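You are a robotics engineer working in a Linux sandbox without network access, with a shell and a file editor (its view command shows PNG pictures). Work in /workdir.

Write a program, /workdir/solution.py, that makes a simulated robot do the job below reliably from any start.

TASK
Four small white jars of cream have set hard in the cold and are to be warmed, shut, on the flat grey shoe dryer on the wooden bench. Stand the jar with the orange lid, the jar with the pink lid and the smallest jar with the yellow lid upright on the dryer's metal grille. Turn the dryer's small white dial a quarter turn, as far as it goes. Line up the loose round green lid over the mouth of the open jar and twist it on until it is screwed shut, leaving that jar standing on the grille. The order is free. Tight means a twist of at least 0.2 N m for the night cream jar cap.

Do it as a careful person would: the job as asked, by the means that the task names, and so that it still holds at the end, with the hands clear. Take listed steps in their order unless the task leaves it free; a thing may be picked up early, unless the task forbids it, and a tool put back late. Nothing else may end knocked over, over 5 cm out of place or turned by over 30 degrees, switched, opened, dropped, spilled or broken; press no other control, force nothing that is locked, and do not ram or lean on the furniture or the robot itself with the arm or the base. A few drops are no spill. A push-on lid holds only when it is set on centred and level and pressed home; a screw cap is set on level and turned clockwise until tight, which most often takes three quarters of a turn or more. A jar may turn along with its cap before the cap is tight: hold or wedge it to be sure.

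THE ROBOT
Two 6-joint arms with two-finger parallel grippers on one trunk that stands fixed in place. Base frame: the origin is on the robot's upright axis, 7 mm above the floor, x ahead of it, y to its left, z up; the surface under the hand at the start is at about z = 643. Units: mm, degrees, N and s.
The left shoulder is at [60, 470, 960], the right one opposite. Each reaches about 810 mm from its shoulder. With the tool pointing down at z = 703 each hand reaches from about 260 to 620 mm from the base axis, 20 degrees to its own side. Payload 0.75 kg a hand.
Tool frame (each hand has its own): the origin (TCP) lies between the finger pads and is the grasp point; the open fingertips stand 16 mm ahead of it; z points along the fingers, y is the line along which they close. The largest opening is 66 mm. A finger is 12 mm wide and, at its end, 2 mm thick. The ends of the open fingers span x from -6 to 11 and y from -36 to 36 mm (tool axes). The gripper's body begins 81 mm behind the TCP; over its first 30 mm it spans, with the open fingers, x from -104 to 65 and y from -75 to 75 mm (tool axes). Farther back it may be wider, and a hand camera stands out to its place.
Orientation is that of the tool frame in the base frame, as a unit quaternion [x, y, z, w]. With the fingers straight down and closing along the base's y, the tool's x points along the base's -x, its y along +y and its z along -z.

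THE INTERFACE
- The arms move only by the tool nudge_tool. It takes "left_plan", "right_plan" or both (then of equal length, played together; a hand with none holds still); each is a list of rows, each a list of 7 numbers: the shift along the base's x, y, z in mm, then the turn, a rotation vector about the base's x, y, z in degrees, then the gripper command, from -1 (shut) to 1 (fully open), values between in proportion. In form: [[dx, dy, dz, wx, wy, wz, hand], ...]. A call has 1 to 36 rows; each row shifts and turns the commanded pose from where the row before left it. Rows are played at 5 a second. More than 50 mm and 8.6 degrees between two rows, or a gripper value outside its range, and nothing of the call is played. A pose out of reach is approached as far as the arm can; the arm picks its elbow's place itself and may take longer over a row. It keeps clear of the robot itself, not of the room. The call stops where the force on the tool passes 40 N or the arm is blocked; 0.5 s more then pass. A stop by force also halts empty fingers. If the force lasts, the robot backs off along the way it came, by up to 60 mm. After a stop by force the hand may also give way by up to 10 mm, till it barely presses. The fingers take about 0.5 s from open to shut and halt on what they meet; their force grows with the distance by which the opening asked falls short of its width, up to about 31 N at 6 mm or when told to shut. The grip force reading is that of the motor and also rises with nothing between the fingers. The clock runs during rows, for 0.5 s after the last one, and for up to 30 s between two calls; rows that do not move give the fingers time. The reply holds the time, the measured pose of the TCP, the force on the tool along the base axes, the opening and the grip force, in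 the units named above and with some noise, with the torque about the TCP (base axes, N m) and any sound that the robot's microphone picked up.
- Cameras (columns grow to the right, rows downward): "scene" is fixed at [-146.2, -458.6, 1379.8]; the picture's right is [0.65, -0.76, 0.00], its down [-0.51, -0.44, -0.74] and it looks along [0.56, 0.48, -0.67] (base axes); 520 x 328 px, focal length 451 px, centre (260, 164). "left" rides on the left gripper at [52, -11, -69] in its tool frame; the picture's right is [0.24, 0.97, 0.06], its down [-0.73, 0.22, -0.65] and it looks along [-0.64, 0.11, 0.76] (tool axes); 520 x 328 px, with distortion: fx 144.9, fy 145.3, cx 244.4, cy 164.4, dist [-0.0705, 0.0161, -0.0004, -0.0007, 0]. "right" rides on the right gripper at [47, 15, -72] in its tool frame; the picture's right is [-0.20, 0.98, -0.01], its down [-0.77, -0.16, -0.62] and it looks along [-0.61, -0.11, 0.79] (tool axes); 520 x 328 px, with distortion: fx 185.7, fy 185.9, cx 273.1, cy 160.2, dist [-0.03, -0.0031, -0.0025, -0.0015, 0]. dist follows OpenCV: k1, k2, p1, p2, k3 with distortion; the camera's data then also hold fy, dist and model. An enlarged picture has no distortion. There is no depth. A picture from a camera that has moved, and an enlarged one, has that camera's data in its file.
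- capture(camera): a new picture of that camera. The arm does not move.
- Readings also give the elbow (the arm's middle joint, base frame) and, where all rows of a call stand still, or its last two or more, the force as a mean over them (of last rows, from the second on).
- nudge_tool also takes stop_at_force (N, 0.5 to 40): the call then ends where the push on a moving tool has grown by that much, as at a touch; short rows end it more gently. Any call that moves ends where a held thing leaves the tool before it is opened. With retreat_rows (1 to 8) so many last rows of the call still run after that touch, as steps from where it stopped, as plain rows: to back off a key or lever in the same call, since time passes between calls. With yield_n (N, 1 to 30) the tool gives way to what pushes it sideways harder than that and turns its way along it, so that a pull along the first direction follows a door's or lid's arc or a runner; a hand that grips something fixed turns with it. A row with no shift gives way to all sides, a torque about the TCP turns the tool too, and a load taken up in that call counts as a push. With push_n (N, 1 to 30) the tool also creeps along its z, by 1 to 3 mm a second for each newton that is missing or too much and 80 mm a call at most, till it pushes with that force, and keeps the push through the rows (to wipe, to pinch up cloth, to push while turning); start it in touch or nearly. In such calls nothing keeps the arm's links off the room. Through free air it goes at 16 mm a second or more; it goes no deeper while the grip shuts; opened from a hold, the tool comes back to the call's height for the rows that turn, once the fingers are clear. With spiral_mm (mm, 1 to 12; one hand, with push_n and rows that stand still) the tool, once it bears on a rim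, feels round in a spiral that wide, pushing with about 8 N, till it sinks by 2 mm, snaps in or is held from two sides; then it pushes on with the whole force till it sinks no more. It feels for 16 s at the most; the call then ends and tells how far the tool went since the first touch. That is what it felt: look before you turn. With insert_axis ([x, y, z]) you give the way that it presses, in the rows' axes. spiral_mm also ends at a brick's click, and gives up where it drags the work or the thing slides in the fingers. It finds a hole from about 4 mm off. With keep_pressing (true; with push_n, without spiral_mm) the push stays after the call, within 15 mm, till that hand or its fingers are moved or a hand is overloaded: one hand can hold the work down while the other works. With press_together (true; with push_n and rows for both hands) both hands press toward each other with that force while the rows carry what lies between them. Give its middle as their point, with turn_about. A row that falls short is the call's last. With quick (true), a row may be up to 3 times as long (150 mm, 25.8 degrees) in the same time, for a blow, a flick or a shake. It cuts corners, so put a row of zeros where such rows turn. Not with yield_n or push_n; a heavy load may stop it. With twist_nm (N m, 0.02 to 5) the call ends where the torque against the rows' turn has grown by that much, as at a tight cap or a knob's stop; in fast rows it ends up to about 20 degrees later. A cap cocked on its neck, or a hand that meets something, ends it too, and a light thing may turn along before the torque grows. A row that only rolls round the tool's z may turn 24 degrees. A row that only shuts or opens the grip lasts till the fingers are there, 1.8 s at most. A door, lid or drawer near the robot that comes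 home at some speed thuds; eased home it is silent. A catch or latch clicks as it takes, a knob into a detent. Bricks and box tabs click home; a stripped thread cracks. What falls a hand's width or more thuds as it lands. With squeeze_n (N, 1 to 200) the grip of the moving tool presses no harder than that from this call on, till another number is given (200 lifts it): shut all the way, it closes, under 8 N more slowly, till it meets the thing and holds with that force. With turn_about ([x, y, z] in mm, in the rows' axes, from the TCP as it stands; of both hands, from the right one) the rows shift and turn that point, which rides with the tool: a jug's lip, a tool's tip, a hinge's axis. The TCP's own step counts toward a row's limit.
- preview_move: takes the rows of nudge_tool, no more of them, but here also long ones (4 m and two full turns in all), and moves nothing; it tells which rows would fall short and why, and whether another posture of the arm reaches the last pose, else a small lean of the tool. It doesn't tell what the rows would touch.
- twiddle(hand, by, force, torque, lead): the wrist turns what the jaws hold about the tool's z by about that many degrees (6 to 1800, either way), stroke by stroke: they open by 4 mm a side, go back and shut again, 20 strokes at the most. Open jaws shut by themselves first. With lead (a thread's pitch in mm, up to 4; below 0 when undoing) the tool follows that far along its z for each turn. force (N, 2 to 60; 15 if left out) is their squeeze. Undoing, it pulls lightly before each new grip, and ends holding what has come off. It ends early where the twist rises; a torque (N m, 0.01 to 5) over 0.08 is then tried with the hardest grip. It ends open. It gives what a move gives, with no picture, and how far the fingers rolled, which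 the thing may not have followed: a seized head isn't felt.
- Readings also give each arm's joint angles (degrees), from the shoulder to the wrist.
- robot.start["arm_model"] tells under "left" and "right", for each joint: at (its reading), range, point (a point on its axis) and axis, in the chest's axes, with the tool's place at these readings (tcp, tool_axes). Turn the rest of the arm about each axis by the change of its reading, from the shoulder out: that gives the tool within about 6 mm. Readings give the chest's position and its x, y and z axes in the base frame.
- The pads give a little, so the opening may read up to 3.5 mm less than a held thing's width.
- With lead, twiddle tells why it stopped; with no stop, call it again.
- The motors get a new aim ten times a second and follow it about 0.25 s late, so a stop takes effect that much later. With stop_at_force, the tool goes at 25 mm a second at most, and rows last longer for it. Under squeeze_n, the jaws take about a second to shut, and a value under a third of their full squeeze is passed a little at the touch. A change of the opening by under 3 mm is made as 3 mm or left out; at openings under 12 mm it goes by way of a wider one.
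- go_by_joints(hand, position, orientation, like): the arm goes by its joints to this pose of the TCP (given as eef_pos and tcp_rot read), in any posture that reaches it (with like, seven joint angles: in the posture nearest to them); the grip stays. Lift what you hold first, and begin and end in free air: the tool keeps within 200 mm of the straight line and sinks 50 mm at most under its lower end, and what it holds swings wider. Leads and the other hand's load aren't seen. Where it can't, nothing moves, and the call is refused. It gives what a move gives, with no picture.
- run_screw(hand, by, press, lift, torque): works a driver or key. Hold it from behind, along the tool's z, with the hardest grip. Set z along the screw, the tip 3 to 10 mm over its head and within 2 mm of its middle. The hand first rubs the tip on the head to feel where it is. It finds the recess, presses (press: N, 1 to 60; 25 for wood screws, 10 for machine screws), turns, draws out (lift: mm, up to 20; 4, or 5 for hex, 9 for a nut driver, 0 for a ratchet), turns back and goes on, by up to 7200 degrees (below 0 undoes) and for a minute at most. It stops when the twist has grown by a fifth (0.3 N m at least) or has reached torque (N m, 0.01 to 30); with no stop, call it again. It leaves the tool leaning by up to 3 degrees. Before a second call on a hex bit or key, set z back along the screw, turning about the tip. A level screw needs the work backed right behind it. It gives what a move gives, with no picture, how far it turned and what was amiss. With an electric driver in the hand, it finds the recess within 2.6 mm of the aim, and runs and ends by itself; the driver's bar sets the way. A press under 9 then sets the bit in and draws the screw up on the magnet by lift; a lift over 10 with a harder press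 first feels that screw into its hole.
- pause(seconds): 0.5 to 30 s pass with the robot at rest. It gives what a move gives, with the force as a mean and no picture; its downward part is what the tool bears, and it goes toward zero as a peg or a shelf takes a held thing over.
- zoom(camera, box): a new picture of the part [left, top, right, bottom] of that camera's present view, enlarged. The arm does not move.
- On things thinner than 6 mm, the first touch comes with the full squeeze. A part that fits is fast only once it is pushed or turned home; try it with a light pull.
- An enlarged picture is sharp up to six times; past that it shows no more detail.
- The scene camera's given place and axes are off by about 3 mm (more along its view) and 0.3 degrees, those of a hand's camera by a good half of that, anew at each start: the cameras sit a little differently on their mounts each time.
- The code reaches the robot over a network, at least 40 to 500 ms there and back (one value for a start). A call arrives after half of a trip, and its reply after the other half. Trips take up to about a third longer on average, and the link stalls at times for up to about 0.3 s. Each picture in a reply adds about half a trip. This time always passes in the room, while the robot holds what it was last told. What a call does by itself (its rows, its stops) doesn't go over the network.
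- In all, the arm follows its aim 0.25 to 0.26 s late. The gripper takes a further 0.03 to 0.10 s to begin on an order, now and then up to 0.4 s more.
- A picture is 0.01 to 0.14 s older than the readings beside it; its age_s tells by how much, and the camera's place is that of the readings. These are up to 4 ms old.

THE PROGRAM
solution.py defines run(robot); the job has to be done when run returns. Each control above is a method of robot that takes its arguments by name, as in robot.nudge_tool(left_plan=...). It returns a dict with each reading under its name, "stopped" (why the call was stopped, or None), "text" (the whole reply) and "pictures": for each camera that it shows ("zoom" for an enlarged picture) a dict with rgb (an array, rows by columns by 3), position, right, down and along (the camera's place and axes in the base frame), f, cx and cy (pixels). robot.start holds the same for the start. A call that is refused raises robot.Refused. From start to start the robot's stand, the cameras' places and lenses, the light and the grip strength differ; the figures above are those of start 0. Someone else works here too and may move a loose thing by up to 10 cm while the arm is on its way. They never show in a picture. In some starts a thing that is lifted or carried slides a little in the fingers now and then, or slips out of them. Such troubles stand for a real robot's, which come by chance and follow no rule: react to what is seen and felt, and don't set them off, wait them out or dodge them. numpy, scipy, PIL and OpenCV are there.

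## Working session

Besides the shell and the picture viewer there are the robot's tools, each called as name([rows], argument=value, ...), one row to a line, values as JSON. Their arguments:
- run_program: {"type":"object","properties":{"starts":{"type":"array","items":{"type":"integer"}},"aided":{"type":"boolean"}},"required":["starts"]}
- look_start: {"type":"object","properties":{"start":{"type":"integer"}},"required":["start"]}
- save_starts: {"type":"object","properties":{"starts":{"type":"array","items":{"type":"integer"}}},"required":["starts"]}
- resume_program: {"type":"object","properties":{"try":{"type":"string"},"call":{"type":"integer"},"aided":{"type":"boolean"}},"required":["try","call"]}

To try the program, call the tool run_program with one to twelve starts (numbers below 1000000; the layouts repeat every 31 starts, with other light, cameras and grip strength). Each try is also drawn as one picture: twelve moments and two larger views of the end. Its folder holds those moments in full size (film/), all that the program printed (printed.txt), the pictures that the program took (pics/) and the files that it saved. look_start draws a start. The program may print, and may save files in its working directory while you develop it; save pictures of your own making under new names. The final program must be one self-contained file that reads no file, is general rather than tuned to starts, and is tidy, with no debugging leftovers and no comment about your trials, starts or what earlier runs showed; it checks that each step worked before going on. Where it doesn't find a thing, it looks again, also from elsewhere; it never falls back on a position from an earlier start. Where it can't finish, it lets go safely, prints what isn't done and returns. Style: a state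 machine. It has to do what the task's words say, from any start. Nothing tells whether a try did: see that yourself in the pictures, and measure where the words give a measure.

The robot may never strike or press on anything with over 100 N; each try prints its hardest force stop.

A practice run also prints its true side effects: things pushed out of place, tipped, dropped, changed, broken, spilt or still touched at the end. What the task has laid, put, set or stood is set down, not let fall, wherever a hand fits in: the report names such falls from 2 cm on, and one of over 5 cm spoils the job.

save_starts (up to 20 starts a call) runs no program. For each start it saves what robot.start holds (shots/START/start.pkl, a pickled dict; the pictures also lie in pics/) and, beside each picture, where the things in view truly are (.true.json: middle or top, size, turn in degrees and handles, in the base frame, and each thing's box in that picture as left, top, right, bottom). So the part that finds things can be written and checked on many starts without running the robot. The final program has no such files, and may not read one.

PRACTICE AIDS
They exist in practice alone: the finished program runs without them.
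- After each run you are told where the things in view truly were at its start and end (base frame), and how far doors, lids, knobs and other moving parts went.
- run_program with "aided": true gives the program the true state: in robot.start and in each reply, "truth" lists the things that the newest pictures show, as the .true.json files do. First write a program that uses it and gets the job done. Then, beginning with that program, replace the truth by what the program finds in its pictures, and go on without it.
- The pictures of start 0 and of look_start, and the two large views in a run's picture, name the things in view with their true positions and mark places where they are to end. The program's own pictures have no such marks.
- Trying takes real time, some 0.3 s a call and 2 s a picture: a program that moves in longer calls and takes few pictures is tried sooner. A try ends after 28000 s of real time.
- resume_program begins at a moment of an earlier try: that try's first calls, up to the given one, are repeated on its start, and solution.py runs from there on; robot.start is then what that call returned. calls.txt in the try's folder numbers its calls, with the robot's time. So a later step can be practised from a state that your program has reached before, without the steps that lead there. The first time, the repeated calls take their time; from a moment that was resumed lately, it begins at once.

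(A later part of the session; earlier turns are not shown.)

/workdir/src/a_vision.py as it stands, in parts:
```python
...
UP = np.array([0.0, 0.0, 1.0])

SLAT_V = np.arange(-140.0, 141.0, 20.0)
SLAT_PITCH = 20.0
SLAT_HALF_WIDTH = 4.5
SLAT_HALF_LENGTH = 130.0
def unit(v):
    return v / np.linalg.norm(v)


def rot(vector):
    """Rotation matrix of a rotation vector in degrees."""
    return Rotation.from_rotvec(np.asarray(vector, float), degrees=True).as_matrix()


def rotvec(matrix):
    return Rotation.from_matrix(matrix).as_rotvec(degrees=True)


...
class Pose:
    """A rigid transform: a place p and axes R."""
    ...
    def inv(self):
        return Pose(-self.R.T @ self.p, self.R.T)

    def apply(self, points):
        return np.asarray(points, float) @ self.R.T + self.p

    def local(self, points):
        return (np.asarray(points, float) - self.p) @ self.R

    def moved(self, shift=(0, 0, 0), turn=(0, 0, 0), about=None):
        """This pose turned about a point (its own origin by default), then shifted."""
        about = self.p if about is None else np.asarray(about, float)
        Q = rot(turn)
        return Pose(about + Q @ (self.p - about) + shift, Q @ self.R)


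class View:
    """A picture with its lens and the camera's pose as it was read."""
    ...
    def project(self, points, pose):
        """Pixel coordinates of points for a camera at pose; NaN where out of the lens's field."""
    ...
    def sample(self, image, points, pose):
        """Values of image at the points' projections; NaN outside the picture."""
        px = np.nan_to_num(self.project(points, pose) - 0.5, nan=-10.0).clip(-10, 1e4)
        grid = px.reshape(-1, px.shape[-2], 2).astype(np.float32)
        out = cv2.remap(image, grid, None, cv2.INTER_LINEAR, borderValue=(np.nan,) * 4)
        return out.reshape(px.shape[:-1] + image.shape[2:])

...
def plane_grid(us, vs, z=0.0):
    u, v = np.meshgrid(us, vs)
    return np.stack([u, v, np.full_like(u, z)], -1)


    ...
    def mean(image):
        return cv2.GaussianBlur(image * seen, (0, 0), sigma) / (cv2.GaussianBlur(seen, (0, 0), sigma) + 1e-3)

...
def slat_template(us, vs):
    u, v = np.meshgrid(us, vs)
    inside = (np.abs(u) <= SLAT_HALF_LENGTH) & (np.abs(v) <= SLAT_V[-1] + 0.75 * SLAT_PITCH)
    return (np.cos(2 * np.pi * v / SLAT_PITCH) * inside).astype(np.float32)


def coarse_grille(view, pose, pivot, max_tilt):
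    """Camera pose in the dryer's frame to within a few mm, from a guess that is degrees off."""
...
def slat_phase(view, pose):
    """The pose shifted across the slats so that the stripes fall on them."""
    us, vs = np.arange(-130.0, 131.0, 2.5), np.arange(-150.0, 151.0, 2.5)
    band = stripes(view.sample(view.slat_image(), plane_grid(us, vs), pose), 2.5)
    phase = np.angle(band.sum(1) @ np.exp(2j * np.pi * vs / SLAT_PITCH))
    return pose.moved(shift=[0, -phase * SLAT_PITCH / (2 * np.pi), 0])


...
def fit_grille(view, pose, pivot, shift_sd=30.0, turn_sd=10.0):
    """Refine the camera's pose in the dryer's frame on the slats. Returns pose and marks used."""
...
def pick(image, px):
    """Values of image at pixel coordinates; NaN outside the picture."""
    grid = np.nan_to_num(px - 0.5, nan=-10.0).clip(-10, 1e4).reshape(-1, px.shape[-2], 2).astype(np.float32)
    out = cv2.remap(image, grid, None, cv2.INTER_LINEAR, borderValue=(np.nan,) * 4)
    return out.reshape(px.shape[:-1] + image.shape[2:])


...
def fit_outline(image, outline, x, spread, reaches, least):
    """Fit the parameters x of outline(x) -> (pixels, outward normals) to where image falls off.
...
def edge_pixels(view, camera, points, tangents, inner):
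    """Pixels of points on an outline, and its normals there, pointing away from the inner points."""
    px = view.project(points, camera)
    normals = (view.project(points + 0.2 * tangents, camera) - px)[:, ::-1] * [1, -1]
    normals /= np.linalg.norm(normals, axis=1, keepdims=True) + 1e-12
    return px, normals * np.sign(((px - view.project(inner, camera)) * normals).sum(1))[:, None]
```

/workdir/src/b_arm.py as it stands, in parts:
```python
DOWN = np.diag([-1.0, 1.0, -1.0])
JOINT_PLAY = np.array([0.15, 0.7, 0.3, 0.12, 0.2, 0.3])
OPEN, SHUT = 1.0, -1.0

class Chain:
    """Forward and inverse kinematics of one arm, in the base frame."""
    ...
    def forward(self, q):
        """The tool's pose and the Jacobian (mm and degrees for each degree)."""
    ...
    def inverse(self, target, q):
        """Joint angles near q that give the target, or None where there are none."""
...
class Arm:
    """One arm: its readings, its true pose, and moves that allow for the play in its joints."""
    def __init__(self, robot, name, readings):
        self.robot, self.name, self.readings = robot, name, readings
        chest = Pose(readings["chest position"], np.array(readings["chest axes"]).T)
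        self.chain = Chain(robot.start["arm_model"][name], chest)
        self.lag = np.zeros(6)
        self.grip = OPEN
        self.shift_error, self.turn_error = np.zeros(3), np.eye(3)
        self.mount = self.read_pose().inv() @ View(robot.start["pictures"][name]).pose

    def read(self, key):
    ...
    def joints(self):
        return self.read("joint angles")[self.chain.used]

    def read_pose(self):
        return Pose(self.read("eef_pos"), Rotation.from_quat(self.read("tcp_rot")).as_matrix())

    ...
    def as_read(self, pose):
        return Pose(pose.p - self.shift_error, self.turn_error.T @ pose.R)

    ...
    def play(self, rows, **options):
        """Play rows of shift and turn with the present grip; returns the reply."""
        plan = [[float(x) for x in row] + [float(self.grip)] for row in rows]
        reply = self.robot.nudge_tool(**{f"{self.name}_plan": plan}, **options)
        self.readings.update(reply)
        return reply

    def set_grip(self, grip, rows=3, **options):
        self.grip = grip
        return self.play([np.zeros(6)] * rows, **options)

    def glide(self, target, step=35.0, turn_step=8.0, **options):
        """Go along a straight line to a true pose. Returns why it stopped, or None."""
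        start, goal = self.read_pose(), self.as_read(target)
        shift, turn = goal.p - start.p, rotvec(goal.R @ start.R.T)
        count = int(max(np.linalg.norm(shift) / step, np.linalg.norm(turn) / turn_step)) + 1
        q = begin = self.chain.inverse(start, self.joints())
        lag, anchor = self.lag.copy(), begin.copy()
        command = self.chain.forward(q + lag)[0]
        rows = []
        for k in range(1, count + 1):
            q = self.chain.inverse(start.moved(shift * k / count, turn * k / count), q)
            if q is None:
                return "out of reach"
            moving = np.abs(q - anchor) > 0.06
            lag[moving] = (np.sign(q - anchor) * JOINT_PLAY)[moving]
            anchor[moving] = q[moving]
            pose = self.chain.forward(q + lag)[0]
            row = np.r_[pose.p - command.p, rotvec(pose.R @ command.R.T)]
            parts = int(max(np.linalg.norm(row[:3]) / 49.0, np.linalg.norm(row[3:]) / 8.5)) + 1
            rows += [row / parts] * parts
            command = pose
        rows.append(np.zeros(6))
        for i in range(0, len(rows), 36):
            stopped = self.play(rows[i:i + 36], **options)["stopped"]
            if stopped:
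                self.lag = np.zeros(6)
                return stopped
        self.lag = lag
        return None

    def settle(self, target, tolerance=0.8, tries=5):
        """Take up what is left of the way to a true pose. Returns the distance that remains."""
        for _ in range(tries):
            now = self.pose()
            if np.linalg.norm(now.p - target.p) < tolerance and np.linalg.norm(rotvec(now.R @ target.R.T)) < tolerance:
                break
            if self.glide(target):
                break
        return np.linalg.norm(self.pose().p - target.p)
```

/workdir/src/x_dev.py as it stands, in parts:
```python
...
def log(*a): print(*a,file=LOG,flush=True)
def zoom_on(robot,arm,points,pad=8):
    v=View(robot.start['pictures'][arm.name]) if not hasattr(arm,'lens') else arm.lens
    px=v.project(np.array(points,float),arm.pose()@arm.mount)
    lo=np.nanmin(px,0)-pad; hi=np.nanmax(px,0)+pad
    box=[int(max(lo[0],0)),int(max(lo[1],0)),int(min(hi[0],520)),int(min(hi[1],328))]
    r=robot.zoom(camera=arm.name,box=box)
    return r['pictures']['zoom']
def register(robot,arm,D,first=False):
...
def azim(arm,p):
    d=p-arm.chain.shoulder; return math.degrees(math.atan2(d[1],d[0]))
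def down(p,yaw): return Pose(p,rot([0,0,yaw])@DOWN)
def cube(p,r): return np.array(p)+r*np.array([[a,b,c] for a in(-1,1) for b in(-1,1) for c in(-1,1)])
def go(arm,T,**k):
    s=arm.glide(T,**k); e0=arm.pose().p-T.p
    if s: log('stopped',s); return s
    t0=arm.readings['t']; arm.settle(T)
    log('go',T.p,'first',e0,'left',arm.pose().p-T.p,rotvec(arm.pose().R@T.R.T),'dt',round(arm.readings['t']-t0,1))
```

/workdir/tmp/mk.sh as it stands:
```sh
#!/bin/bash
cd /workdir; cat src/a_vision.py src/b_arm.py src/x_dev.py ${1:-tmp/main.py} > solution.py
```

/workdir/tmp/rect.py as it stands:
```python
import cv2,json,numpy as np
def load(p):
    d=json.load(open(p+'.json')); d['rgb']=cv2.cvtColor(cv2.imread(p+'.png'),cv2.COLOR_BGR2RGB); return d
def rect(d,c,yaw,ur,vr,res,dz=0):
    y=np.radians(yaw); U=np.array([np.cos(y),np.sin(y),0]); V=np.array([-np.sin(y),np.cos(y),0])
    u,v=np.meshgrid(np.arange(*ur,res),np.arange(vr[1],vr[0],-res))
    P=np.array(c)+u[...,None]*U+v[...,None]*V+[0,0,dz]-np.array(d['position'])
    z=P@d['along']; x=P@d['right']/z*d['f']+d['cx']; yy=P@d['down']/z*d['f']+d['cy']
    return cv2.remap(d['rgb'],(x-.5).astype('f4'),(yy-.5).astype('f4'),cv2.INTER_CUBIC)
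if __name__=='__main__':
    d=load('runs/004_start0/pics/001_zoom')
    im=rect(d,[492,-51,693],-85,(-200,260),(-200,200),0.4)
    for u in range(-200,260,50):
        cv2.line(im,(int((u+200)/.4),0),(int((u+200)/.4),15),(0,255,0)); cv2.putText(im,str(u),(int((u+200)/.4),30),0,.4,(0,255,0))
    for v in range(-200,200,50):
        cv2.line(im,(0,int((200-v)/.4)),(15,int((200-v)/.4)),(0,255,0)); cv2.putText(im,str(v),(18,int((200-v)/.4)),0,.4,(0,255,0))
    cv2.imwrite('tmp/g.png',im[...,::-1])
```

```bash
cd /workdir; cat >> src/a_vision.py <<'E'


def finger_outline(width):
    """Points on the edges of both fingertips in the tool's frame, their tangents and inner points."""
    points, tangents, inner = [], [], []
    for side in (-1.0, 1.0):
        y = side * width / 2
        for origin, way, first, last in (([3.4, y, 16], [1, 0, 0], -3.8, 3.8),
                                         ([-1.57, y, 16], [-0.136, 0, -1], 2, 20),
                                         ([8.37, y + 2.25 * side, 16], [0.204, 0.424 * side, -1], 1, 12)):
            points += [np.add(origin, t * np.array(way)) for t in np.linspace(first, last, 12)]
            tangents += [way] * 12
            inner += [[3.4, y + 3 * side, 8]] * 12
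    return np.array(points), np.array(tangents, float), np.array(inner)


def fit_mount(view, mount, width):
    """The camera's true pose on the hand, from where it sees the fingertips; None if unsure."""
    points, tangents, inner = finger_outline(width)
    dark, mm = -view.log.mean(2), view.f[0] / 100
    smooth = cv2.GaussianBlur(dark, (0, 0), 0.6 * mm)
    normals = edge_pixels(view, mount, points, tangents, inner)[1] * mm
    span = np.arange(-8.0, 8.1)
    shifts = np.stack(np.meshgrid(span, span, span[::2]), -1).reshape(-1, 3)
    px = view.project(points - shifts[:, None], mount)
    score = np.nan_to_num(np.tanh((pick(smooth, px - normals) - pick(smooth, px + normals)) / 0.3)).mean(1)
    shift, misses = fit_outline(dark, lambda x: edge_pixels(view, mount.moved(x), points, tangents, inner),
                                shifts[score.argmax()], 10.0, (6, 3, 2), 0.12)
    fitting = (np.abs(misses) < 1.2).reshape(6, -1).mean(1)
    return mount.moved(shift) if fitting.mean() > 0.7 and min(fitting[0], fitting[3]) > 0.4 else None
E
python3 - <<'E'
s=open('/workdir/src/b_arm.py').read()
s=s.replace("JOINT_PLAY = np.array([0.15, 0.7, 0.3, 0.12, 0.2, 0.3])","JOINT_PLAY = np.array([0.06, 0.92, 0.22, 0.04, 0.06, 0.08])")
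s=s.replace("""        self.lag = np.zeros(6)
        self.grip = OPEN
""","""        self.lag = np.zeros(6)
        self.grip = OPEN
        read = self.read_pose()
        self.aim = read.moved(turn=np.degrees(np.cross(read.R[:, 2], -UP)))
""")
s=s.replace("""        reply = self.robot.nudge_tool(**{f"{self.name}_plan": plan}, **options)
        self.readings.update(reply)
        return reply
""","""        before = self.read_pose()
        reply = self.robot.nudge_tool(**{f"{self.name}_plan": plan}, **options)
        self.readings.update(reply)
        after = self.read_pose()
        if reply["stopped"] or "push_n" in options:
            axis = self.aim.R[:, 2]
            roll = rotvec(self.aim.R.T @ after.R)[2]
            self.aim = self.aim.moved(after.p - before.p, axis * roll)
        else:
            for row in rows:
                self.aim = self.aim.moved(row[:3], row[3:])
        return reply
""")
a=s.index("    def glide"); 
s=s[:a]+'''    def glide(self, target, step=35.0, turn_step=8.0, **options):
        """Go along a straight line to a true pose. Returns why it stopped, or None."""
        start, goal = self.read_pose(), self.as_read(target)
        shift, turn = goal.p - start.p, rotvec(goal.R @ start.R.T)
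        count = int(max(np.linalg.norm(shift) / step, np.linalg.norm(turn) / turn_step)) + 1
        q = self.chain.inverse(start, self.joints())
        aimed = self.chain.inverse(self.aim, q)
        sag = aimed - q - self.lag if aimed is not None else np.zeros(6)
        lag, anchor = self.lag.copy(), q.copy()
        command = self.chain.forward(q + sag + lag)[0]
        rows = []
        for k in range(1, count + 1):
            q = self.chain.inverse(start.moved(shift * k / count, turn * k / count), q)
            if q is None:
                return "out of reach"
            moving = np.abs(q - anchor) > 0.08
            lag[moving] = (np.sign(q - anchor) * JOINT_PLAY)[moving]
            anchor[moving] = q[moving]
            pose = self.chain.forward(q + sag + lag)[0]
            row = np.r_[pose.p - command.p, rotvec(pose.R @ command.R.T)]
            parts = int(max(np.linalg.norm(row[:3]) / 49.0, np.linalg.norm(row[3:]) / 8.5)) + 1
            rows += [row / parts] * parts
            command = pose
        self.lag = lag
        for i in range(0, len(rows), 36):
            stopped = self.play(rows[i:i + 36], **options)["stopped"]
            if stopped:
                return stopped
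        return None

    def settle(self, target, across=0.9, height=1.2, tries=8):
        """Take up what is left of the way to a true pose. Returns whether it is there."""
        for attempt in range(tries + 1):
            now = self.pose()
            miss = now.p - target.p
            if (np.linalg.norm(miss[:2]) < across and abs(miss[2]) < height
                    and np.linalg.norm(rotvec(now.R @ target.R.T)) < across):
                return True
            if attempt == tries or self.glide(target):
                return False
'''
open('/workdir/src/b_arm.py','w').write(s)
s=open('/workdir/src/x_dev.py').read()
s+='''
def calib(robot,arm):
    p=zoom_on(robot,arm,arm.pose().apply(np.vstack([cube([3,s*33,6],14) for s in(-1,1)])))
    v=View(p); m=fit_mount(v,arm.read_pose().inv()@v.pose,float(arm.read('width')))
    log('mount',m.p-arm.mount.p); arm.mount=m
def tru(arm,*names):
    T={t['name']:t for t in arm.readings['truth']}
    return ' '.join(f"{n[-7:]}:{T[n]['centre']} y{T[n].get('yaw',T[n].get('now'))} t{T[n].get('tilt')}" for n in names if n in T)
def st(arm,tag,r=None):
    P=arm.pose()
    log(tag,'t',arm.readings['t'],'p',P.p,'tilt',np.degrees(P.R[:2,2]),'q6',arm.joints()[5],'F',arm.read('force'),'M',np.array2string(arm.read('moment'),precision=2),'w',arm.read('width'),arm.read('grip_force'),tru(arm,'night cream jar','night cream jar cap'))
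    if r is not None:
        extra={k:v for k,v in r.items() if not k.startswith(('left_','right_','chest','left joints','right joints')) and k not in('t','text','truth','pictures') and v is not None}
        if extra: log('     ',extra)
'''
open('/workdir/src/x_dev.py','w').write(s)
E
cat > tmp/main.py <<'E'
def run(robot):
    rd=dict(robot.start); arms={h:Arm(robot,h,rd) for h in('left','right')}
    T={t['name']:t for t in robot.start['truth']}
    g=T['shoe dryer grille']; D=Pose(g['top'],rot([0,0,g['yaw']]))
    arm=min(arms.values(),key=lambda a:np.linalg.norm(a.chain.shoulder-D.p))
    L=np.array(T['night cream jar cap']['centre']); J=np.array(T['night cream jar']['centre']); G=D.p[2]
    p=np.r_[L[:2],G+110]; y=azim(arm,p); go(arm,down(p,y)); calib(robot,arm); register(robot,arm,D,True)
    go(arm,down(np.r_[L[:2],G+40],y)); register(robot,arm,D)
    go(arm,down(np.r_[L[:2],G+32],y)); st(arm,'hover')
    arm.glide(down(np.r_[L[:2],G+18.5],y),step=6); st(arm,'down')
    st(arm,'shut',arm.set_grip(SHUT,5)); Hz=arm.pose().p[2]-G
    go(arm,down(np.r_[L[:2],G+95],y)); st(arm,'lifted')
    zoom_on(robot,arm,arm.pose().apply(cube([0,0,12],34)))
    y=azim(arm,J)
    go(arm,down(np.r_[J[:2],G+95],y+70)); go(arm,down(np.r_[J[:2],G+54+Hz+8],y+150)); register(robot,arm,D)
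    go(arm,down(np.r_[J[:2],G+54+Hz+3],y+150)); st(arm,'over')
    r=arm.play([np.zeros(6)]*10,push_n=6); st(arm,'set',r)
    robot.zoom(camera='scene',box=[int(x) for x in np.r_[View(robot.start['pictures']['scene']).project(J,View(robot.start['pictures']['scene']).pose)+[-50,-45],View(robot.start['pictures']['scene']).project(J,View(robot.start['pictures']['scene']).pose)+[50,20]]])
    for i in range(10):
        r=arm.play([np.r_[0,0,0,arm.aim.R[:,2]*6]]*5,push_n=12); st(arm,'turn',r)
    st(arm,'open',arm.set_grip(OPEN,5))
    arm.glide(arm.pose().moved([0,0,50])); st(arm,'up')
E
tmp/mk.sh
```

```text
(no output)
```

run_program(starts=[5], aided=true)

```text
start 5: the program crashed; ended at 5 s after 6 calls; force stops 0; side effects: none; picture: runs/008_start5/film.png
truly, at the start (base frame, mm): chest rub jar middle [632.0, 297.0, 684.0], turned -129.0 degrees; shoe dryer grille top [511.0, 604.0, 708.0], turned -47.0 degrees; lip balm jar middle [701.0, 376.0, 673.0], turned -134.0 degrees; face cream jar middle [304.0, 670.0, 683.0], turned -146.0 degrees; shoe dryer dial middle [558.0, 394.0, 757.0], turned to 0.0 degrees (shut 0.0, open 90.0); night cream jar middle [387.0, 597.0, 735.0], turned -137.0 degrees; night cream jar cap middle [504.0, 474.0, 714.0], turned -137.0 degrees; shoe dryer middle [535.0, 579.0, 703.0], turned -47.0 degrees; face cream jar cap middle [304.0, 670.0, 705.0], turned -146.0 degrees; chest rub jar cap middle [632.0, 297.0, 707.0], turned -129.0 degrees; lip balm jar cap middle [701.0, 376.0, 685.0], turned -134.0 degrees
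truly, at the end (base frame, mm): chest rub jar middle [632.0, 297.0, 684.0], turned -129.0 degrees; shoe dryer grille top [511.0, 604.0, 708.0], turned -47.0 degrees; lip balm jar middle [701.0, 376.0, 673.0], turned -134.0 degrees; face cream jar middle [304.0, 670.0, 683.0], turned -146.0 degrees; shoe dryer dial middle [558.0, 394.0, 757.0], turned to 0.0 degrees (shut 0.0, open 90.0); night cream jar middle [387.0, 597.0, 735.0], turned -137.0 degrees; night cream jar cap middle [504.0, 474.0, 714.0], turned -137.0 degrees; shoe dryer middle [535.0, 579.0, 703.0], turned -47.0 degrees; chest rub jar cap middle [632.0, 297.0, 707.0], turned -129.0 degrees; lip balm jar cap middle [701.0, 376.0, 685.0], turned -134.0 degrees; face cream jar cap middle [304.0, 670.0, 705.0], turned -146.0 degrees; shoe dryer cord middle [837.0, 548.0, 714.0]; shoe dryer plug middle [866.0, 554.0, 858.0], turned -47.0 degrees; shoe polisher switch middle [767.0, 200.0, 748.0], slid to -0.0 (shut 0.0, open 12.0); rubber duck middle [514.0, 857.0, 696.0], turned -159.0 degrees; shoe polisher middle [892.0, 180.0, 758.0], turned -47.0 degrees
truly, parts that move: shoe dryer dial turns from 0 (shut) to 90 (open) degrees: 0 at the start, 0 to 0 on the way, 0 at the end; shoe polisher switch slides from 0 (shut) to 12 (open) mm: -0 at the start, -0 to -0 on the way, -0 at the end
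Traceback (most recent call last):
  File "solution.py", line 503, in run
    p=np.r_[L[:2],G+110]; y=azim(arm,p); go(arm,down(p,y)); calib(robot,arm); register(robot,arm,D,True)
                                                            ~~~~~^^^^^^^^^^^
  File "solution.py", line 487, in calib
    log('mount',m.p-arm.mount.p); arm.mount=m
                ^^^
AttributeError: 'NoneType' object has no attribute 'p'
```

```bash
cd /workdir; cat $(ls -d runs/*_start5 | tail -1)/log.txt
```

```text
go [504. 474. 818.] first [-6.2  0.2 -2.9] left [-0.5 -0.5  0.1] [-0.2 -0.  -0.1] dt 3.0
```

```bash
cd /workdir; cat > tmp/dbg.py <<'E'
import sys,pickle,json,glob; sys.path.insert(0,'src'); sys.path.insert(0,'tmp')
from a_vision import *
import a_vision as A
from rect import load
np.set_printoptions(precision=2,suppress=True,linewidth=200)
v=View(load(sorted(glob.glob('runs/008_start5/pics/*zoom.png'))[0][:-4]))
w,p,R,pic=pickle.load(open('runs/007_start5/fing.pkl','rb'))[0]; m=Pose(p,R).inv()@View(pic).pose
fo=A.fit_outline
def spy(image,outline,x,*a):
    r=fo(image,outline,x,*a); print(x,r); im=(255*(v.rgb/255)**.6).astype('u1')[...,::-1].copy(); im=cv2.resize(im,None,fx=2,fy=2)
    for q in outline(r[0])[0]: cv2.circle(im,(int(q[0]*2),int(q[1]*2)),1,(0,0,255),-1)
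    cv2.imwrite('tmp/g.png',im); return r
A.fit_outline=spy
fit_mount(v,m,66)
E
python3 tmp/dbg.py
```

```text
[-5.  5.  6.] (array([-4.52,  4.8 ,  4.87]), array([  nan,   nan,   nan,   nan,   nan,   nan,   nan,   nan,   nan,   nan,   nan,   nan,   nan,   nan,  1.1 ,  0.33, -0.14,  0.01,  0.09, -0.02, -0.13,  0.03, -0.28, -0.29,   nan,   nan,   nan,
         nan,   nan, -0.07, -0.19, -0.08,  0.03,  0.  , -0.14, -0.02,   nan, -0.24,  0.11,  0.08,  0.13,  0.07,  0.13, -0.05, -0.  ,  0.26,  0.22, -0.03,   nan,   nan,   nan,   nan,   nan,   nan,
         nan,   nan, -1.58, -1.23, -0.82, -0.26,   nan,   nan,  1.74,  1.08,  0.56,  0.08, -0.25, -0.62, -1.4 , -1.7 ,   nan,   nan]))
```

View /workdir/tmp/g.png

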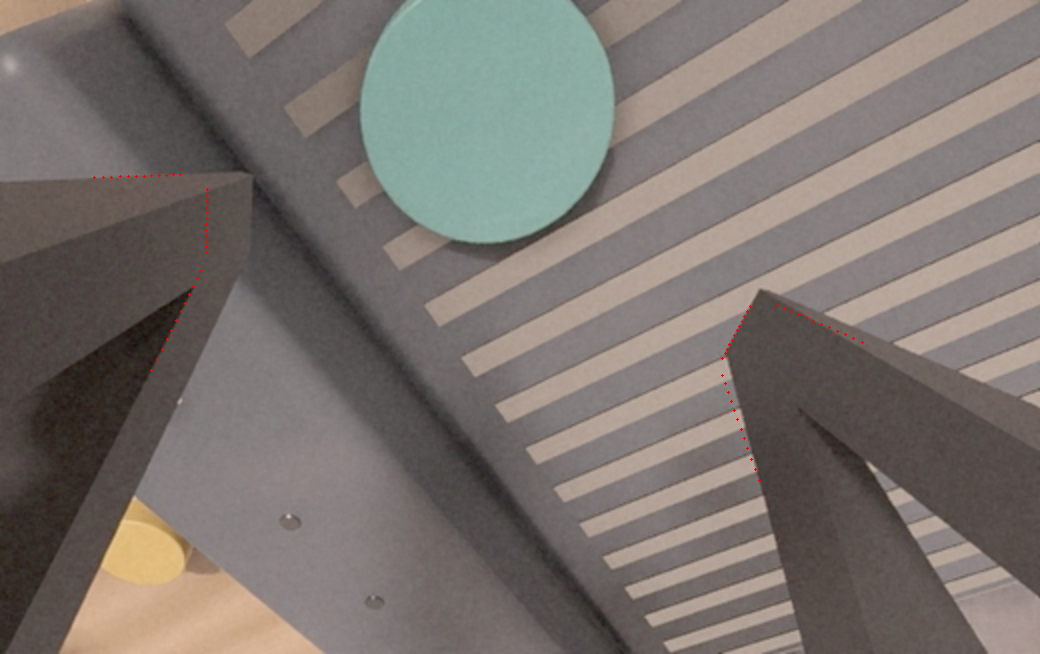

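```bash
cd /workdir; python3 - <<'E'
s=open('tmp/main.py').read()
s=s.replace("p=np.r_[L[:2],G+110]; y=azim(arm,p);","p=D.apply([20,-80,100]); y=azim(arm,p);")
open('tmp/main.py','w').write(s)
E
tmp/mk.sh
```

```text
(no output)
```

run_program(starts=[5], aided=true)

```text
start 5: the program ran to its end; ended at 53 s after 49 calls; force stops 0; side effects: none; picture: runs/009_start5/film.png
truly, at the start (base frame, mm): chest rub jar middle [632.0, 297.0, 684.0], turned -129.0 degrees; shoe dryer grille top [511.0, 604.0, 708.0], turned -47.0 degrees; lip balm jar middle [701.0, 376.0, 673.0], turned -134.0 degrees; face cream jar middle [304.0, 670.0, 683.0], turned -146.0 degrees; shoe dryer dial middle [558.0, 394.0, 757.0], turned to 0.0 degrees (shut 0.0, open 90.0); night cream jar middle [387.0, 597.0, 735.0], turned -137.0 degrees; night cream jar cap middle [504.0, 474.0, 714.0], turned -137.0 degrees; shoe dryer middle [535.0, 579.0, 703.0], turned -47.0 degrees; face cream jar cap middle [304.0, 670.0, 705.0], turned -146.0 degrees; chest rub jar cap middle [632.0, 297.0, 707.0], turned -129.0 degrees; lip balm jar cap middle [701.0, 376.0, 685.0], turned -134.0 degrees
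truly, at the end (base frame, mm): chest rub jar middle [632.0, 297.0, 684.0], turned -129.0 degrees; shoe dryer grille top [511.0, 604.0, 708.0], turned -47.0 degrees; lip balm jar middle [701.0, 376.0, 673.0], turned -134.0 degrees; face cream jar middle [304.0, 670.0, 683.0], turned -146.0 degrees; shoe dryer dial middle [558.0, 394.0, 757.0], turned to 0.0 degrees (shut 0.0, open 90.0); night cream jar middle [412.0, 611.0, 735.0], turned 83.0 degrees; night cream jar cap middle [403.0, 607.0, 764.0], turned 86.0 degrees; face cream jar cap middle [304.0, 670.0, 705.0], turned -146.0 degrees; shoe dryer middle [535.0, 579.0, 703.0], turned -47.0 degrees; rubber duck middle [514.0, 857.0, 696.0], turned -159.0 degrees; chest rub jar cap middle [632.0, 297.0, 707.0], turned -129.0 degrees; lip balm jar cap middle [701.0, 376.0, 685.0], turned -134.0 degrees
truly, parts that move: shoe dryer dial turns from 0 (shut) to 90 (open) degrees: 0 at the start, 0 to 0 on the way, 0 at the end; shoe polisher switch slides from 0 (shut) to 12 (open) mm: -0 at the start, -0 to -0 on the way, -0 at the end
```

```bash
cd /workdir; cat $(ls -d runs/*_start5 | tail -1)/log.txt
```

```text
go [466.1 534.8 808. ] first [-6.1 -0.8 -1.1] left [-0.4  0.3  0.7] [-0.   0.1 -0. ] dt 4.5
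mount [-3.2  1.4 -1.1]
register 245 16 [-3.1 -2.6 -0.9] [ 0.1 -0.8 -1.7]
go [504. 474. 748.] first [-0.5  3.6  0.9] left [ 0.7 -0.4 -0.3] [-0.2  0.   0.2] dt 2.3
register 154 13 [-0.9 -0.5 -0.3] [-0.   0.1  0.1]
go [504. 474. 740.] first [-1.7 -0.2  2.4] left [ 0.3 -0.3  0.2] [-0.2 -0.4 -0.1] dt 1.9
hover t 13.1 p [504.3 473.7 740.2] tilt [ 0.4 -0.2] q6 9.2 F [ 0.6 -0.7  2.9] M [ 0.04 -0.19  0.01] w 66.0 0.1 eam jar:[387.0, 597.0, 735.0] y-137.0 t0 jar cap:[504.0, 474.0, 714.0] y-137.0 t0
down t 14.3 p [502.4 473.6 725.9] tilt [-0.5 -0.1] q6 9.6 F [-13.7   0.7   6.1] M [-0.08  0.32  0.06] w 66.0 0.0 eam jar:[387.0, 597.0, 735.0] y-137.0 t0 jar cap:[504.0, 474.0, 714.0] y-137.0 t0
shut t 16.0 p [502.9 474.  725.6] tilt [-0.6 -0. ] q6 9.6 F [-14.4   0.1   5.6] M [-0.08  0.07  0.03] w 55.2 27.5 eam jar:[387.0, 597.0, 735.0] y-137.0 t0 jar cap:[504.0, 477.0, 714.0] y-137.0 t0
go [504. 474. 803.] first [ 0.9  0.2 -3.2] left [ 0.1 -0.3 -0.7] [0.1 0.  0. ] dt 3.0
lifted t 20.2 p [504.1 473.7 802.3] tilt [-0.   0.1] q6 9.8 F [12.5  0.8 -6.5] M [-0.02  0.38  0.  ] w 55.2 28.2 eam jar:[387.0, 597.0, 735.0] y-137.0 t0 jar cap:[505.0, 476.0, 791.0] y-137.0 t0
go [387. 597. 803.] first [ 3.5 -1.6  5. ] left [ 0.1  0.  -0.8] [-0.2 -0.1  0.5] dt 0.8
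go [387.  597.  787.6] first [-0.5  1.3 -0.2] left [-0.5 -0.3  0.3] [0.  0.2 0.2] dt 1.5
register 47 4 [0.7 1.1 0.2] [ 0.2 -0.2  0.1]
go [387.  597.  782.6] first [1.7 0.4 0.9] left [-0.7 -0.2  0.2] [-0.1 -0.1  0.4] dt 2.2
over t 31.1 p [386.3 596.8 782.8] tilt [ 0.1 -0.1] q6 151.6 F [ 8.7  5.2 -7.2] M [-0.21  0.38  0.04] w 55.2 28.4 eam jar:[387.0, 597.0, 735.0] y-137.0 t0 jar cap:[392.0, 599.0, 771.0] y25.0 t1
set t 33.7 p [393.4 599.5 780. ] tilt [2.1 0.7] q6 151.6 F [-1.  -0.4 12.5] M [-0.41  0.38 -0.08] w 55.2 27.8 eam jar:[387.0, 597.0, 735.0] y-137.0 t0 jar cap:[399.0, 602.0, 769.0] y25.0 t1
turn t 35.3 p [398.3 596.6 780. ] tilt [3.1 0.8] q6 123.1 F [-0.9 -4.7 15.9] M [-0.52  0.19  0.35] w 55.2 28.0 eam jar:[387.0, 597.0, 735.0] y-137.0 t0 jar cap:[404.0, 598.0, 769.0] y-4.0 t2
turn t 36.9 p [397.9 596.2 779.7] tilt [3.  0.7] q6 92.9 F [-5.5 -6.5 15.7] M [-0.22 -0.2   0.37] w 55.2 27.7 eam jar:[387.0, 598.0, 735.0] y-137.0 t0 jar cap:[403.0, 596.0, 769.0] y-34.0 t1
turn t 38.4 p [396.9 596.  778.7] tilt [2.7 0.6] q6 62.5 F [ 1.6 -4.8 18.2] M [-0.13  0.7   0.12] w 55.2 28.4 eam jar:[387.0, 598.0, 735.0] y-137.0 t0 jar cap:[400.0, 596.0, 768.0] y-64.0 t0
turn t 40.0 p [395.6 596.9 778.5] tilt [2.4 0.7] q6 32.9 F [-4.2 -5.8 15.8] M [-0.17  0.3   0.29] w 55.2 28.7 eam jar:[385.0, 602.0, 735.0] y-148.0 t0 jar cap:[397.0, 597.0, 768.0] y-94.0 t1
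turn t 41.6 p [394.8 598.4 778.2] tilt [2.3 0.8] q6 3.1 F [-6.  -3.9 16.5] M [0.   0.14 0.25] w 55.2 28.2 eam jar:[385.0, 607.0, 735.0] y-161.0 t0 jar cap:[396.0, 600.0, 768.0] y-124.0 t3
turn t 43.1 p [394.1 600.  777.7] tilt [2.  1.3] q6 -26.5 F [-7.  -2.9 17.1] M [0.04 0.4  0.18] w 55.2 28.1 eam jar:[388.0, 615.0, 735.0] y171.0 t0 jar cap:[395.0, 603.0, 767.0] y-154.0 t5
turn t 44.7 p [394.2 600.8 777.4] tilt [2.2 1.2] q6 -56.9 F [-3.6 -0.4 15.5] M [0.09 0.4  0.05] w 55.2 27.8 eam jar:[396.0, 619.0, 735.0] y144.0 t0 jar cap:[396.0, 605.0, 767.0] y176.0 t6
turn t 46.2 p [395.5 601.8 777.2] tilt [2.6 1.4] q6 -86.4 F [-5.8 -0.4 14.9] M [-0.03 -0.04  0.2 ] w 55.2 28.1 eam jar:[404.0, 619.0, 735.0] y121.0 t0 jar cap:[398.0, 607.0, 767.0] y146.0 t7
turn t 47.8 p [396.3 602.5 777.3] tilt [2.8 1.5] q6 -116.4 F [-5.3  0.5 14.6] M [-0.2   0.03  0.18] w 55.2 28.6 eam jar:[409.0, 616.0, 735.0] y101.0 t0 jar cap:[400.0, 608.0, 767.0] y116.0 t8
turn t 49.4 p [398.3 601.9 776.4] tilt [3.3 1.4] q6 -147.0 F [-4.3 -0.8 13.9] M [-0.01 -0.38  0.08] w 55.2 28.1 eam jar:[412.0, 611.0, 735.0] y83.0 t0 jar cap:[404.0, 607.0, 766.0] y86.0 t9
open t 52.0 p [398.3 602.3 776.4] tilt [3.2 1.6] q6 -146.6 F [-0.8  0.8 -0.9] M [-0.04 -0.08  0.03] w 66.0 0.0 eam jar:[412.0, 611.0, 735.0] y83.0 t0 jar cap:[403.0, 607.0, 764.0] y87.0 t20
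up t 52.9 p [387.2 595.8 809.2] tilt [0.2 0.4] q6 -147.5 F [-2.8 -0.5 -8.4] M [ 0.21 -0.36 -0.08] w 66.0 0.0 eam jar:[412.0, 611.0, 735.0] y83.0 t0 jar cap:[403.0, 607.0, 764.0] y86.0 t20
```

```bash
cd /workdir; cat >> src/a_vision.py <<'E'


def round_outline(view, camera, top, axis, profile, count=72):
    """Outline of a round thing whose profile is a list of (radius, depth below its top)."""
    first = unit(np.cross(axis, [1.0, 0.3, 0.1]))
    angles = np.arange(count) * 2 * np.pi / count
    outward = np.outer(np.cos(angles), first) + np.outer(np.sin(angles), np.cross(axis, first))
    radius, depth = np.array(profile, float).T
    eye = camera.p - top
    widest = ((radius - (outward @ eye)[:, None]) / (eye @ axis + depth)).argmax(1)
    middles = top - np.outer(depth[widest], axis)
    return edge_pixels(view, camera, middles + outward * radius[widest, None], np.cross(axis, outward), middles)


def lid_profile(radius, height=12.5):
    return [(radius - 1.0, 0.0), (radius - 0.3, 0.3), (radius, 1.0), (radius, height)]


def chroma(log_rgb):
    """Colour without brightness: red against green, and both against blue."""
    r, g, b = log_rgb[..., 0], log_rgb[..., 1], log_rgb[..., 2]
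    return np.stack([r - g, (r + g) / 2 - b], -1)


def likeness(view, camera, top, radius):
    """An image that is high where the colour is that of the level disc at top."""
    colours = cv2.GaussianBlur(chroma(view.log), (0, 0), 0.8)
    span = np.linspace(-0.5, 0.5, 9) * radius
    own = np.nanmedian(view.sample(colours, top + plane_grid(span, span), camera).reshape(-1, 2), 0)
    return -np.tanh(np.linalg.norm(colours - own.astype(np.float32), axis=-1) / 0.5)
E
cat > tmp/ev2.py <<'E'
import sys,pickle,time; sys.path.insert(0,'src')
from a_vision import *
np.set_printoptions(precision=2,suppress=True,linewidth=200)
for s in [0,5,8]:
    log=pickle.load(open(f'runs/005_start{s}/log.pkl','rb')); h=log[0]['h']
    g=[t for t in log[0]['start']['truth'] if t['name']=='shoe dryer grille'][0]
    D=Pose(g['top'],rot([0,0,g['yaw']])); X=[];Y=[]
    for e in log[2:]:
        r=e['read']; T=Pose(r[h+'_eef_pos'],Rotation.from_quat(r[h+'_tcp_rot']).as_matrix())
        v=View(e['zoom']); c0=D.inv()@v.pose; piv=D.local(T.p)
        c=fit_grille(v,slat_phase(v,coarse_grille(v,c0,piv,8.0)),piv)[0]
        top=np.array([90,-99,12.5])
        im=likeness(v,c,top,28)
        x,o=fit_outline(im,lambda x:round_outline(v,c,np.r_[x[:2],12.5],UP,lid_profile(x[2])),[90,-99,28],10,(10,5,3),.15)
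        if (np.abs(o)<.7).mean()>.8: X.append(x)
        im=-v.log.mean(2)
        x,o=fit_outline(im,lambda x:round_outline(v,c,np.r_[x[:2],54],UP,[(x[2],0)]),[-80,-99,23],10,(4,3,2),.1)
        if (np.abs(o)<.8).mean()>.6: Y.append(x)
    print(s,'lid',len(X),np.mean(X,0),np.std(X,0),'jar',len(Y),np.mean(Y,0),np.std(Y,0))
E
python3 tmp/ev2.py 2>&1 | grep -v -i warn
```

```text
  own = np.nanmedian(view.sample(colours, top + plane_grid(span, span), camera).reshape(-1, 2), 0)
0 lid 3 [ 90.09 -98.45  27.95] [0.08 0.24 0.07] jar 3 [-78.72 -98.85  22.51] [0.13 0.17 0.07]
5 lid 4 [ 90.13 -98.81  27.92] [0.16 0.31 0.16] jar 2 [-79.85 -99.26  22.59] [0.44 0.04 0.04]
8 lid 3 [ 90.26 -98.25  27.92] [0.16 0.41 0.19] jar 2 [-78.28 -98.91  22.07] [0.19 0.03 0.26]
```

```bash
cd /workdir; python3 - <<'E'
s=open('src/a_vision.py').read()
s=s.replace("SLAT_V = np.arange(-140.0, 141.0, 20.0)\nSLAT_PITCH = 20.0","SLAT_PITCH = 20.0\nSLAT_V = np.arange(15) * SLAT_PITCH - 136.5")
s=s.replace("np.exp(2j * np.pi * vs / SLAT_PITCH)","np.exp(2j * np.pi * (vs - SLAT_V[0]) / SLAT_PITCH)")
s=s.replace("(np.abs(v) <= SLAT_V[-1] + 0.75 * SLAT_PITCH)","(np.abs(v - SLAT_V.mean()) <= 7.75 * SLAT_PITCH)").replace("np.cos(2 * np.pi * v / SLAT_PITCH)","np.cos(2 * np.pi * (v - SLAT_V[0]) / SLAT_PITCH)")
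open('src/a_vision.py','w').write(s)
E
cat > tmp/stiff.py <<'E'
import sys,pickle
exec(open('src/a_vision.py').read()+open('src/b_arm.py').read())
np.set_printoptions(precision=2,suppress=True,linewidth=200)
for s,h in ((8,'right'),(5,'left')):
    st=pickle.load(open(f'shots/{s}/start.pkl','rb'))
    ch=Chain(st['arm_model'][h],Pose(st['chest position'],np.array(st['chest axes']).T))
    g=[t for t in json.load(open(f'shots/{s}/pics/000_scene.true.json'))['things'] if t['name']=='shoe dryer grille'][0] if (json:=__import__('json')) else 0
    D=Pose(g['top'],rot([0,0,g['yaw']]))
    for uv,seq in zip(([150,-110],[40,-20]),pickle.load(open(f'runs/007_start{s}/steps.pkl','rb'))):
        p=D.apply([*uv,100]); d=p-ch.shoulder; q=ch.inverse(Pose(p,rot([0,0,np.degrees(np.arctan2(d[1],d[0]))])@DOWN),ch.at)
        J=ch.forward(q)[1]; e=seq[:,:6]-seq[:,6:12]
        F=seq[:,12:15]; M=seq[:,15:18]
        rad=unit(np.r_[d[:2],0]); tan=np.cross(UP,rad)
        Y=np.c_[F@rad,F@tan,F[:,2],M@rad,M@tan,M[:,2]]
        A=np.c_[e,np.ones(len(e))]; K=np.linalg.lstsq(A,Y,rcond=None)[0]
        print(s,'R',np.linalg.norm(d[:2]).round(),'q',q.round(),'resid',(Y-A@K).std(0)); print(K.T[:3]); print('arms',(J[:3,[1,2,4]].T@np.c_[rad,UP]*180/np.pi).round())
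E
python3 tmp/stiff.py
```

```text
8 R 375.0 q [ -2.  21. 114.   0.  45.  -0.] resid [3.34 0.51 0.93 0.05 0.24 0.04]
[[-20.53  -6.89  14.25   3.26  12.     4.01  -7.38]
 [ -3.     0.32   1.32  -4.17   1.15  -0.41  -0.42]
 [ -2.21   5.32   3.61   2.65   1.54   2.4    1.34]]
arms [[-153. -375.]
 [-412. -212.]
 [-200.    0.]]
8 R 514.0 q [ 1. 42. 74. -0. 63. -0.] resid [6.44 0.5  0.83 0.06 0.27 0.03]
[[-54.16  -2.51  13.69   1.09   7.59   2.89 -19.91]
 [ -3.42   0.05  -0.26  -2.43  -1.2    0.28  -1.  ]
 [ -4.34   4.75   2.83   0.52   0.72   0.47   2.74]]
arms [[-153. -514.]
 [-334. -268.]
 [-200.    0.]]
5 R 476.0 q [ 6. 36. 87.  0. 57. -0.] resid [3.88 0.56 0.63 0.05 0.26 0.04]
[[-32.7  -13.07   8.21  17.71   8.12   1.7  -13.64]
 [  0.96   0.83   2.98   2.     2.22   1.34  -0.76]
 [ -4.87   4.84   3.48   1.96   2.82  -0.26   2.7 ]]
arms [[-152. -476.]
 [-361. -253.]
 [-200.    0.]]
5 R 473.0 q [-11.  35.  88.   0.  57.  -0.] resid [5.05 0.52 0.73 0.06 0.22 0.03]
[[-22.33  -5.3   24.93  -0.26  23.07  -0.06   4.38]
 [  1.93   0.02   0.15   1.35   1.41  -1.02   0.27]
 [ -6.83   4.95   6.86  -0.23   4.08   2.16  -8.47]]
arms [[-152. -473.]
 [-363. -251.]
 [-200.    0.]]
```

```bash
cd /workdir; cat >> src/b_arm.py <<'E'

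    def brace(self):
        """Note how the aim lies against the joints in free air, before the tool bears on something."""
        q = self.chain.inverse(self.read_pose(), self.joints())
        self.sag = self.chain.inverse(self.aim, q) - q - self.lag

    def bear(self, targets, force, **options):
        """Pass through true poses while pressing straight down with about that many newtons."""
        q = self.joints()
        command, rows = self.aim, []
        for target in targets:
            q = self.chain.inverse(self.as_read(target), q)
            if q is None:
                return "out of reach"
            torque = -force * np.degrees(self.chain.forward(q)[1][2]) / 1000
            self.lag = np.sign(torque) * JOINT_PLAY * (JOINT_GIVE > 0)
            pose = self.chain.forward(q + self.sag + self.lag + torque * JOINT_GIVE)[0]
            row = np.r_[pose.p - command.p, rotvec(pose.R @ command.R.T)]
            parts = int(max(np.linalg.norm(row[:3]) / 4.0, np.linalg.norm(row[3:]) / 8.5)) + 1
            rows += [row / parts] * parts
            command = pose
        return self.play(rows, **options)
E
sed -i 's/^OPEN, SHUT = /JOINT_GIVE = np.array([0.0, 0.22, 0.25, 0.0, 0.0, 0.0])\nOPEN, SHUT = /' src/b_arm.py
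cat >> src/x_dev.py <<'E'
def scene_zoom(robot,P,r=45):
    v=View(robot.start['pictures']['scene']); c=v.project(np.array(P,float),v.pose)
    return robot.zoom(camera='scene',box=[int(x) for x in np.r_[c+[-r,-r*.63],c+[r,r*.63]]])
def held(robot,arm,guess):
    v=View(zoom_on(robot,arm,arm.pose().apply(cube([0,0,10],32)))); c=arm.mount
    im=likeness(v,c,guess,28)
    x,o=fit_outline(im,lambda x:round_outline(v,c,x[:3],unit(np.r_[np.radians(x[3:]),-1]),lid_profile(27.95)),np.r_[guess,0,0],10,(14,8,4,2),.15)
    log('held',x,(np.abs(o)<.7).mean()); return x
E
cat > tmp/main.py <<'E'
def run(robot):
    rd=dict(robot.start); arms={h:Arm(robot,h,rd) for h in('left','right')}
    T={t['name']:t for t in robot.start['truth']}
    g=T['shoe dryer grille']; D=Pose(g['top'],rot([0,0,g['yaw']]))
    arm=min(arms.values(),key=lambda a:np.linalg.norm(a.chain.shoulder-D.p))
    L=np.array(T['night cream jar cap']['centre']); J=np.array(T['night cream jar']['centre']); G=D.p[2]
    p=D.apply([20,-80,100]); y=azim(arm,p); go(arm,down(p,y)); calib(robot,arm); register(robot,arm,D,True)
    y=azim(arm,L)
    go(arm,down(np.r_[L[:2],G+40],y)); register(robot,arm,D)
    go(arm,down(np.r_[L[:2],G+32],y)); st(arm,'hover')
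    arm.glide(down(np.r_[L[:2],G+18.5],y),step=6); st(arm,'down')
    st(arm,'shut',arm.set_grip(SHUT,5)); Hz=arm.pose().p[2]-G
    go(arm,down(np.r_[L[:2],G+95],y)); st(arm,'lifted')
    x=held(robot,arm,np.array([0,0,Hz-12.5])); log('pred',arm.pose().apply(x[:3])-[0,0,6.25]); Hz=x[2]+12.5
    y=azim(arm,J)
    def at(z,yaw): 
        P=down([0,0,0],yaw); return down(np.r_[J[:2],z]-P.R@[x[0],x[1],0],yaw)
    go(arm,at(G+95,y+70)); go(arm,at(G+54+Hz+8,y+150)); register(robot,arm,D)
    go(arm,at(G+54+Hz+2,y+150)); st(arm,'over'); arm.brace()
    for f in (2,4,6,6):
        r=arm.bear([at(arm.pose().p[2]-1,y+150)],f); st(arm,f'set{f}',r)
    scene_zoom(robot,J+[0,0,15])
    yaw=y+150
    for i in range(10):
        z=arm.pose().p[2]
        r=arm.bear([at(z,yaw-6*k) for k in range(1,6)],8 if i<3 else 14); yaw-=30; st(arm,'turn',r)
    arm.bear([arm.pose()],0.1)
    st(arm,'open',arm.set_grip(OPEN,5))
    arm.glide(arm.pose().moved([0,0,50])); st(arm,'up')
    scene_zoom(robot,J+[0,0,15])
E
tmp/mk.sh
```

```text
(no output)
```

run_program(starts=[5], aided=true)

```text
start 5: the program ran to its end; ended at 56 s after 54 calls; force stops 0; side effects: none; picture: runs/010_start5/film.png
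truly, at the start (base frame, mm): chest rub jar middle [632.0, 297.0, 684.0], turned -129.0 degrees; shoe dryer grille top [511.0, 604.0, 708.0], turned -47.0 degrees; lip balm jar middle [701.0, 376.0, 673.0], turned -134.0 degrees; face cream jar middle [304.0, 670.0, 683.0], turned -146.0 degrees; shoe dryer dial middle [558.0, 394.0, 757.0], turned to 0.0 degrees (shut 0.0, open 90.0); night cream jar middle [387.0, 597.0, 735.0], turned -137.0 degrees; night cream jar cap middle [504.0, 474.0, 714.0], turned -137.0 degrees; shoe dryer middle [535.0, 579.0, 703.0], turned -47.0 degrees; face cream jar cap middle [304.0, 670.0, 705.0], turned -146.0 degrees; chest rub jar cap middle [632.0, 297.0, 707.0], turned -129.0 degrees; lip balm jar cap middle [701.0, 376.0, 685.0], turned -134.0 degrees
truly, at the end (base frame, mm): chest rub jar middle [632.0, 297.0, 684.0], turned -129.0 degrees; shoe dryer grille top [511.0, 604.0, 708.0], turned -47.0 degrees; lip balm jar middle [701.0, 376.0, 673.0], turned -134.0 degrees; face cream jar middle [304.0, 670.0, 683.0], turned -146.0 degrees; shoe dryer dial middle [558.0, 394.0, 757.0], turned to 0.0 degrees (shut 0.0, open 90.0); night cream jar middle [386.0, 597.0, 735.0], turned 176.0 degrees; night cream jar cap middle [386.0, 597.0, 760.0], turned 98.0 degrees; face cream jar cap middle [304.0, 670.0, 705.0], turned -146.0 degrees; shoe dryer middle [535.0, 579.0, 703.0], turned -47.0 degrees; rubber duck middle [514.0, 857.0, 696.0], turned -159.0 degrees; chest rub jar cap middle [632.0, 297.0, 707.0], turned -129.0 degrees; lip balm jar cap middle [701.0, 376.0, 685.0], turned -134.0 degrees
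truly, parts that move: shoe dryer dial turns from 0 (shut) to 90 (open) degrees: 0 at the start, 0 to 0 on the way, 0 at the end; shoe polisher switch slides from 0 (shut) to 12 (open) mm: -0 at the start, -0 to -0 on the way, -0 at the end
```

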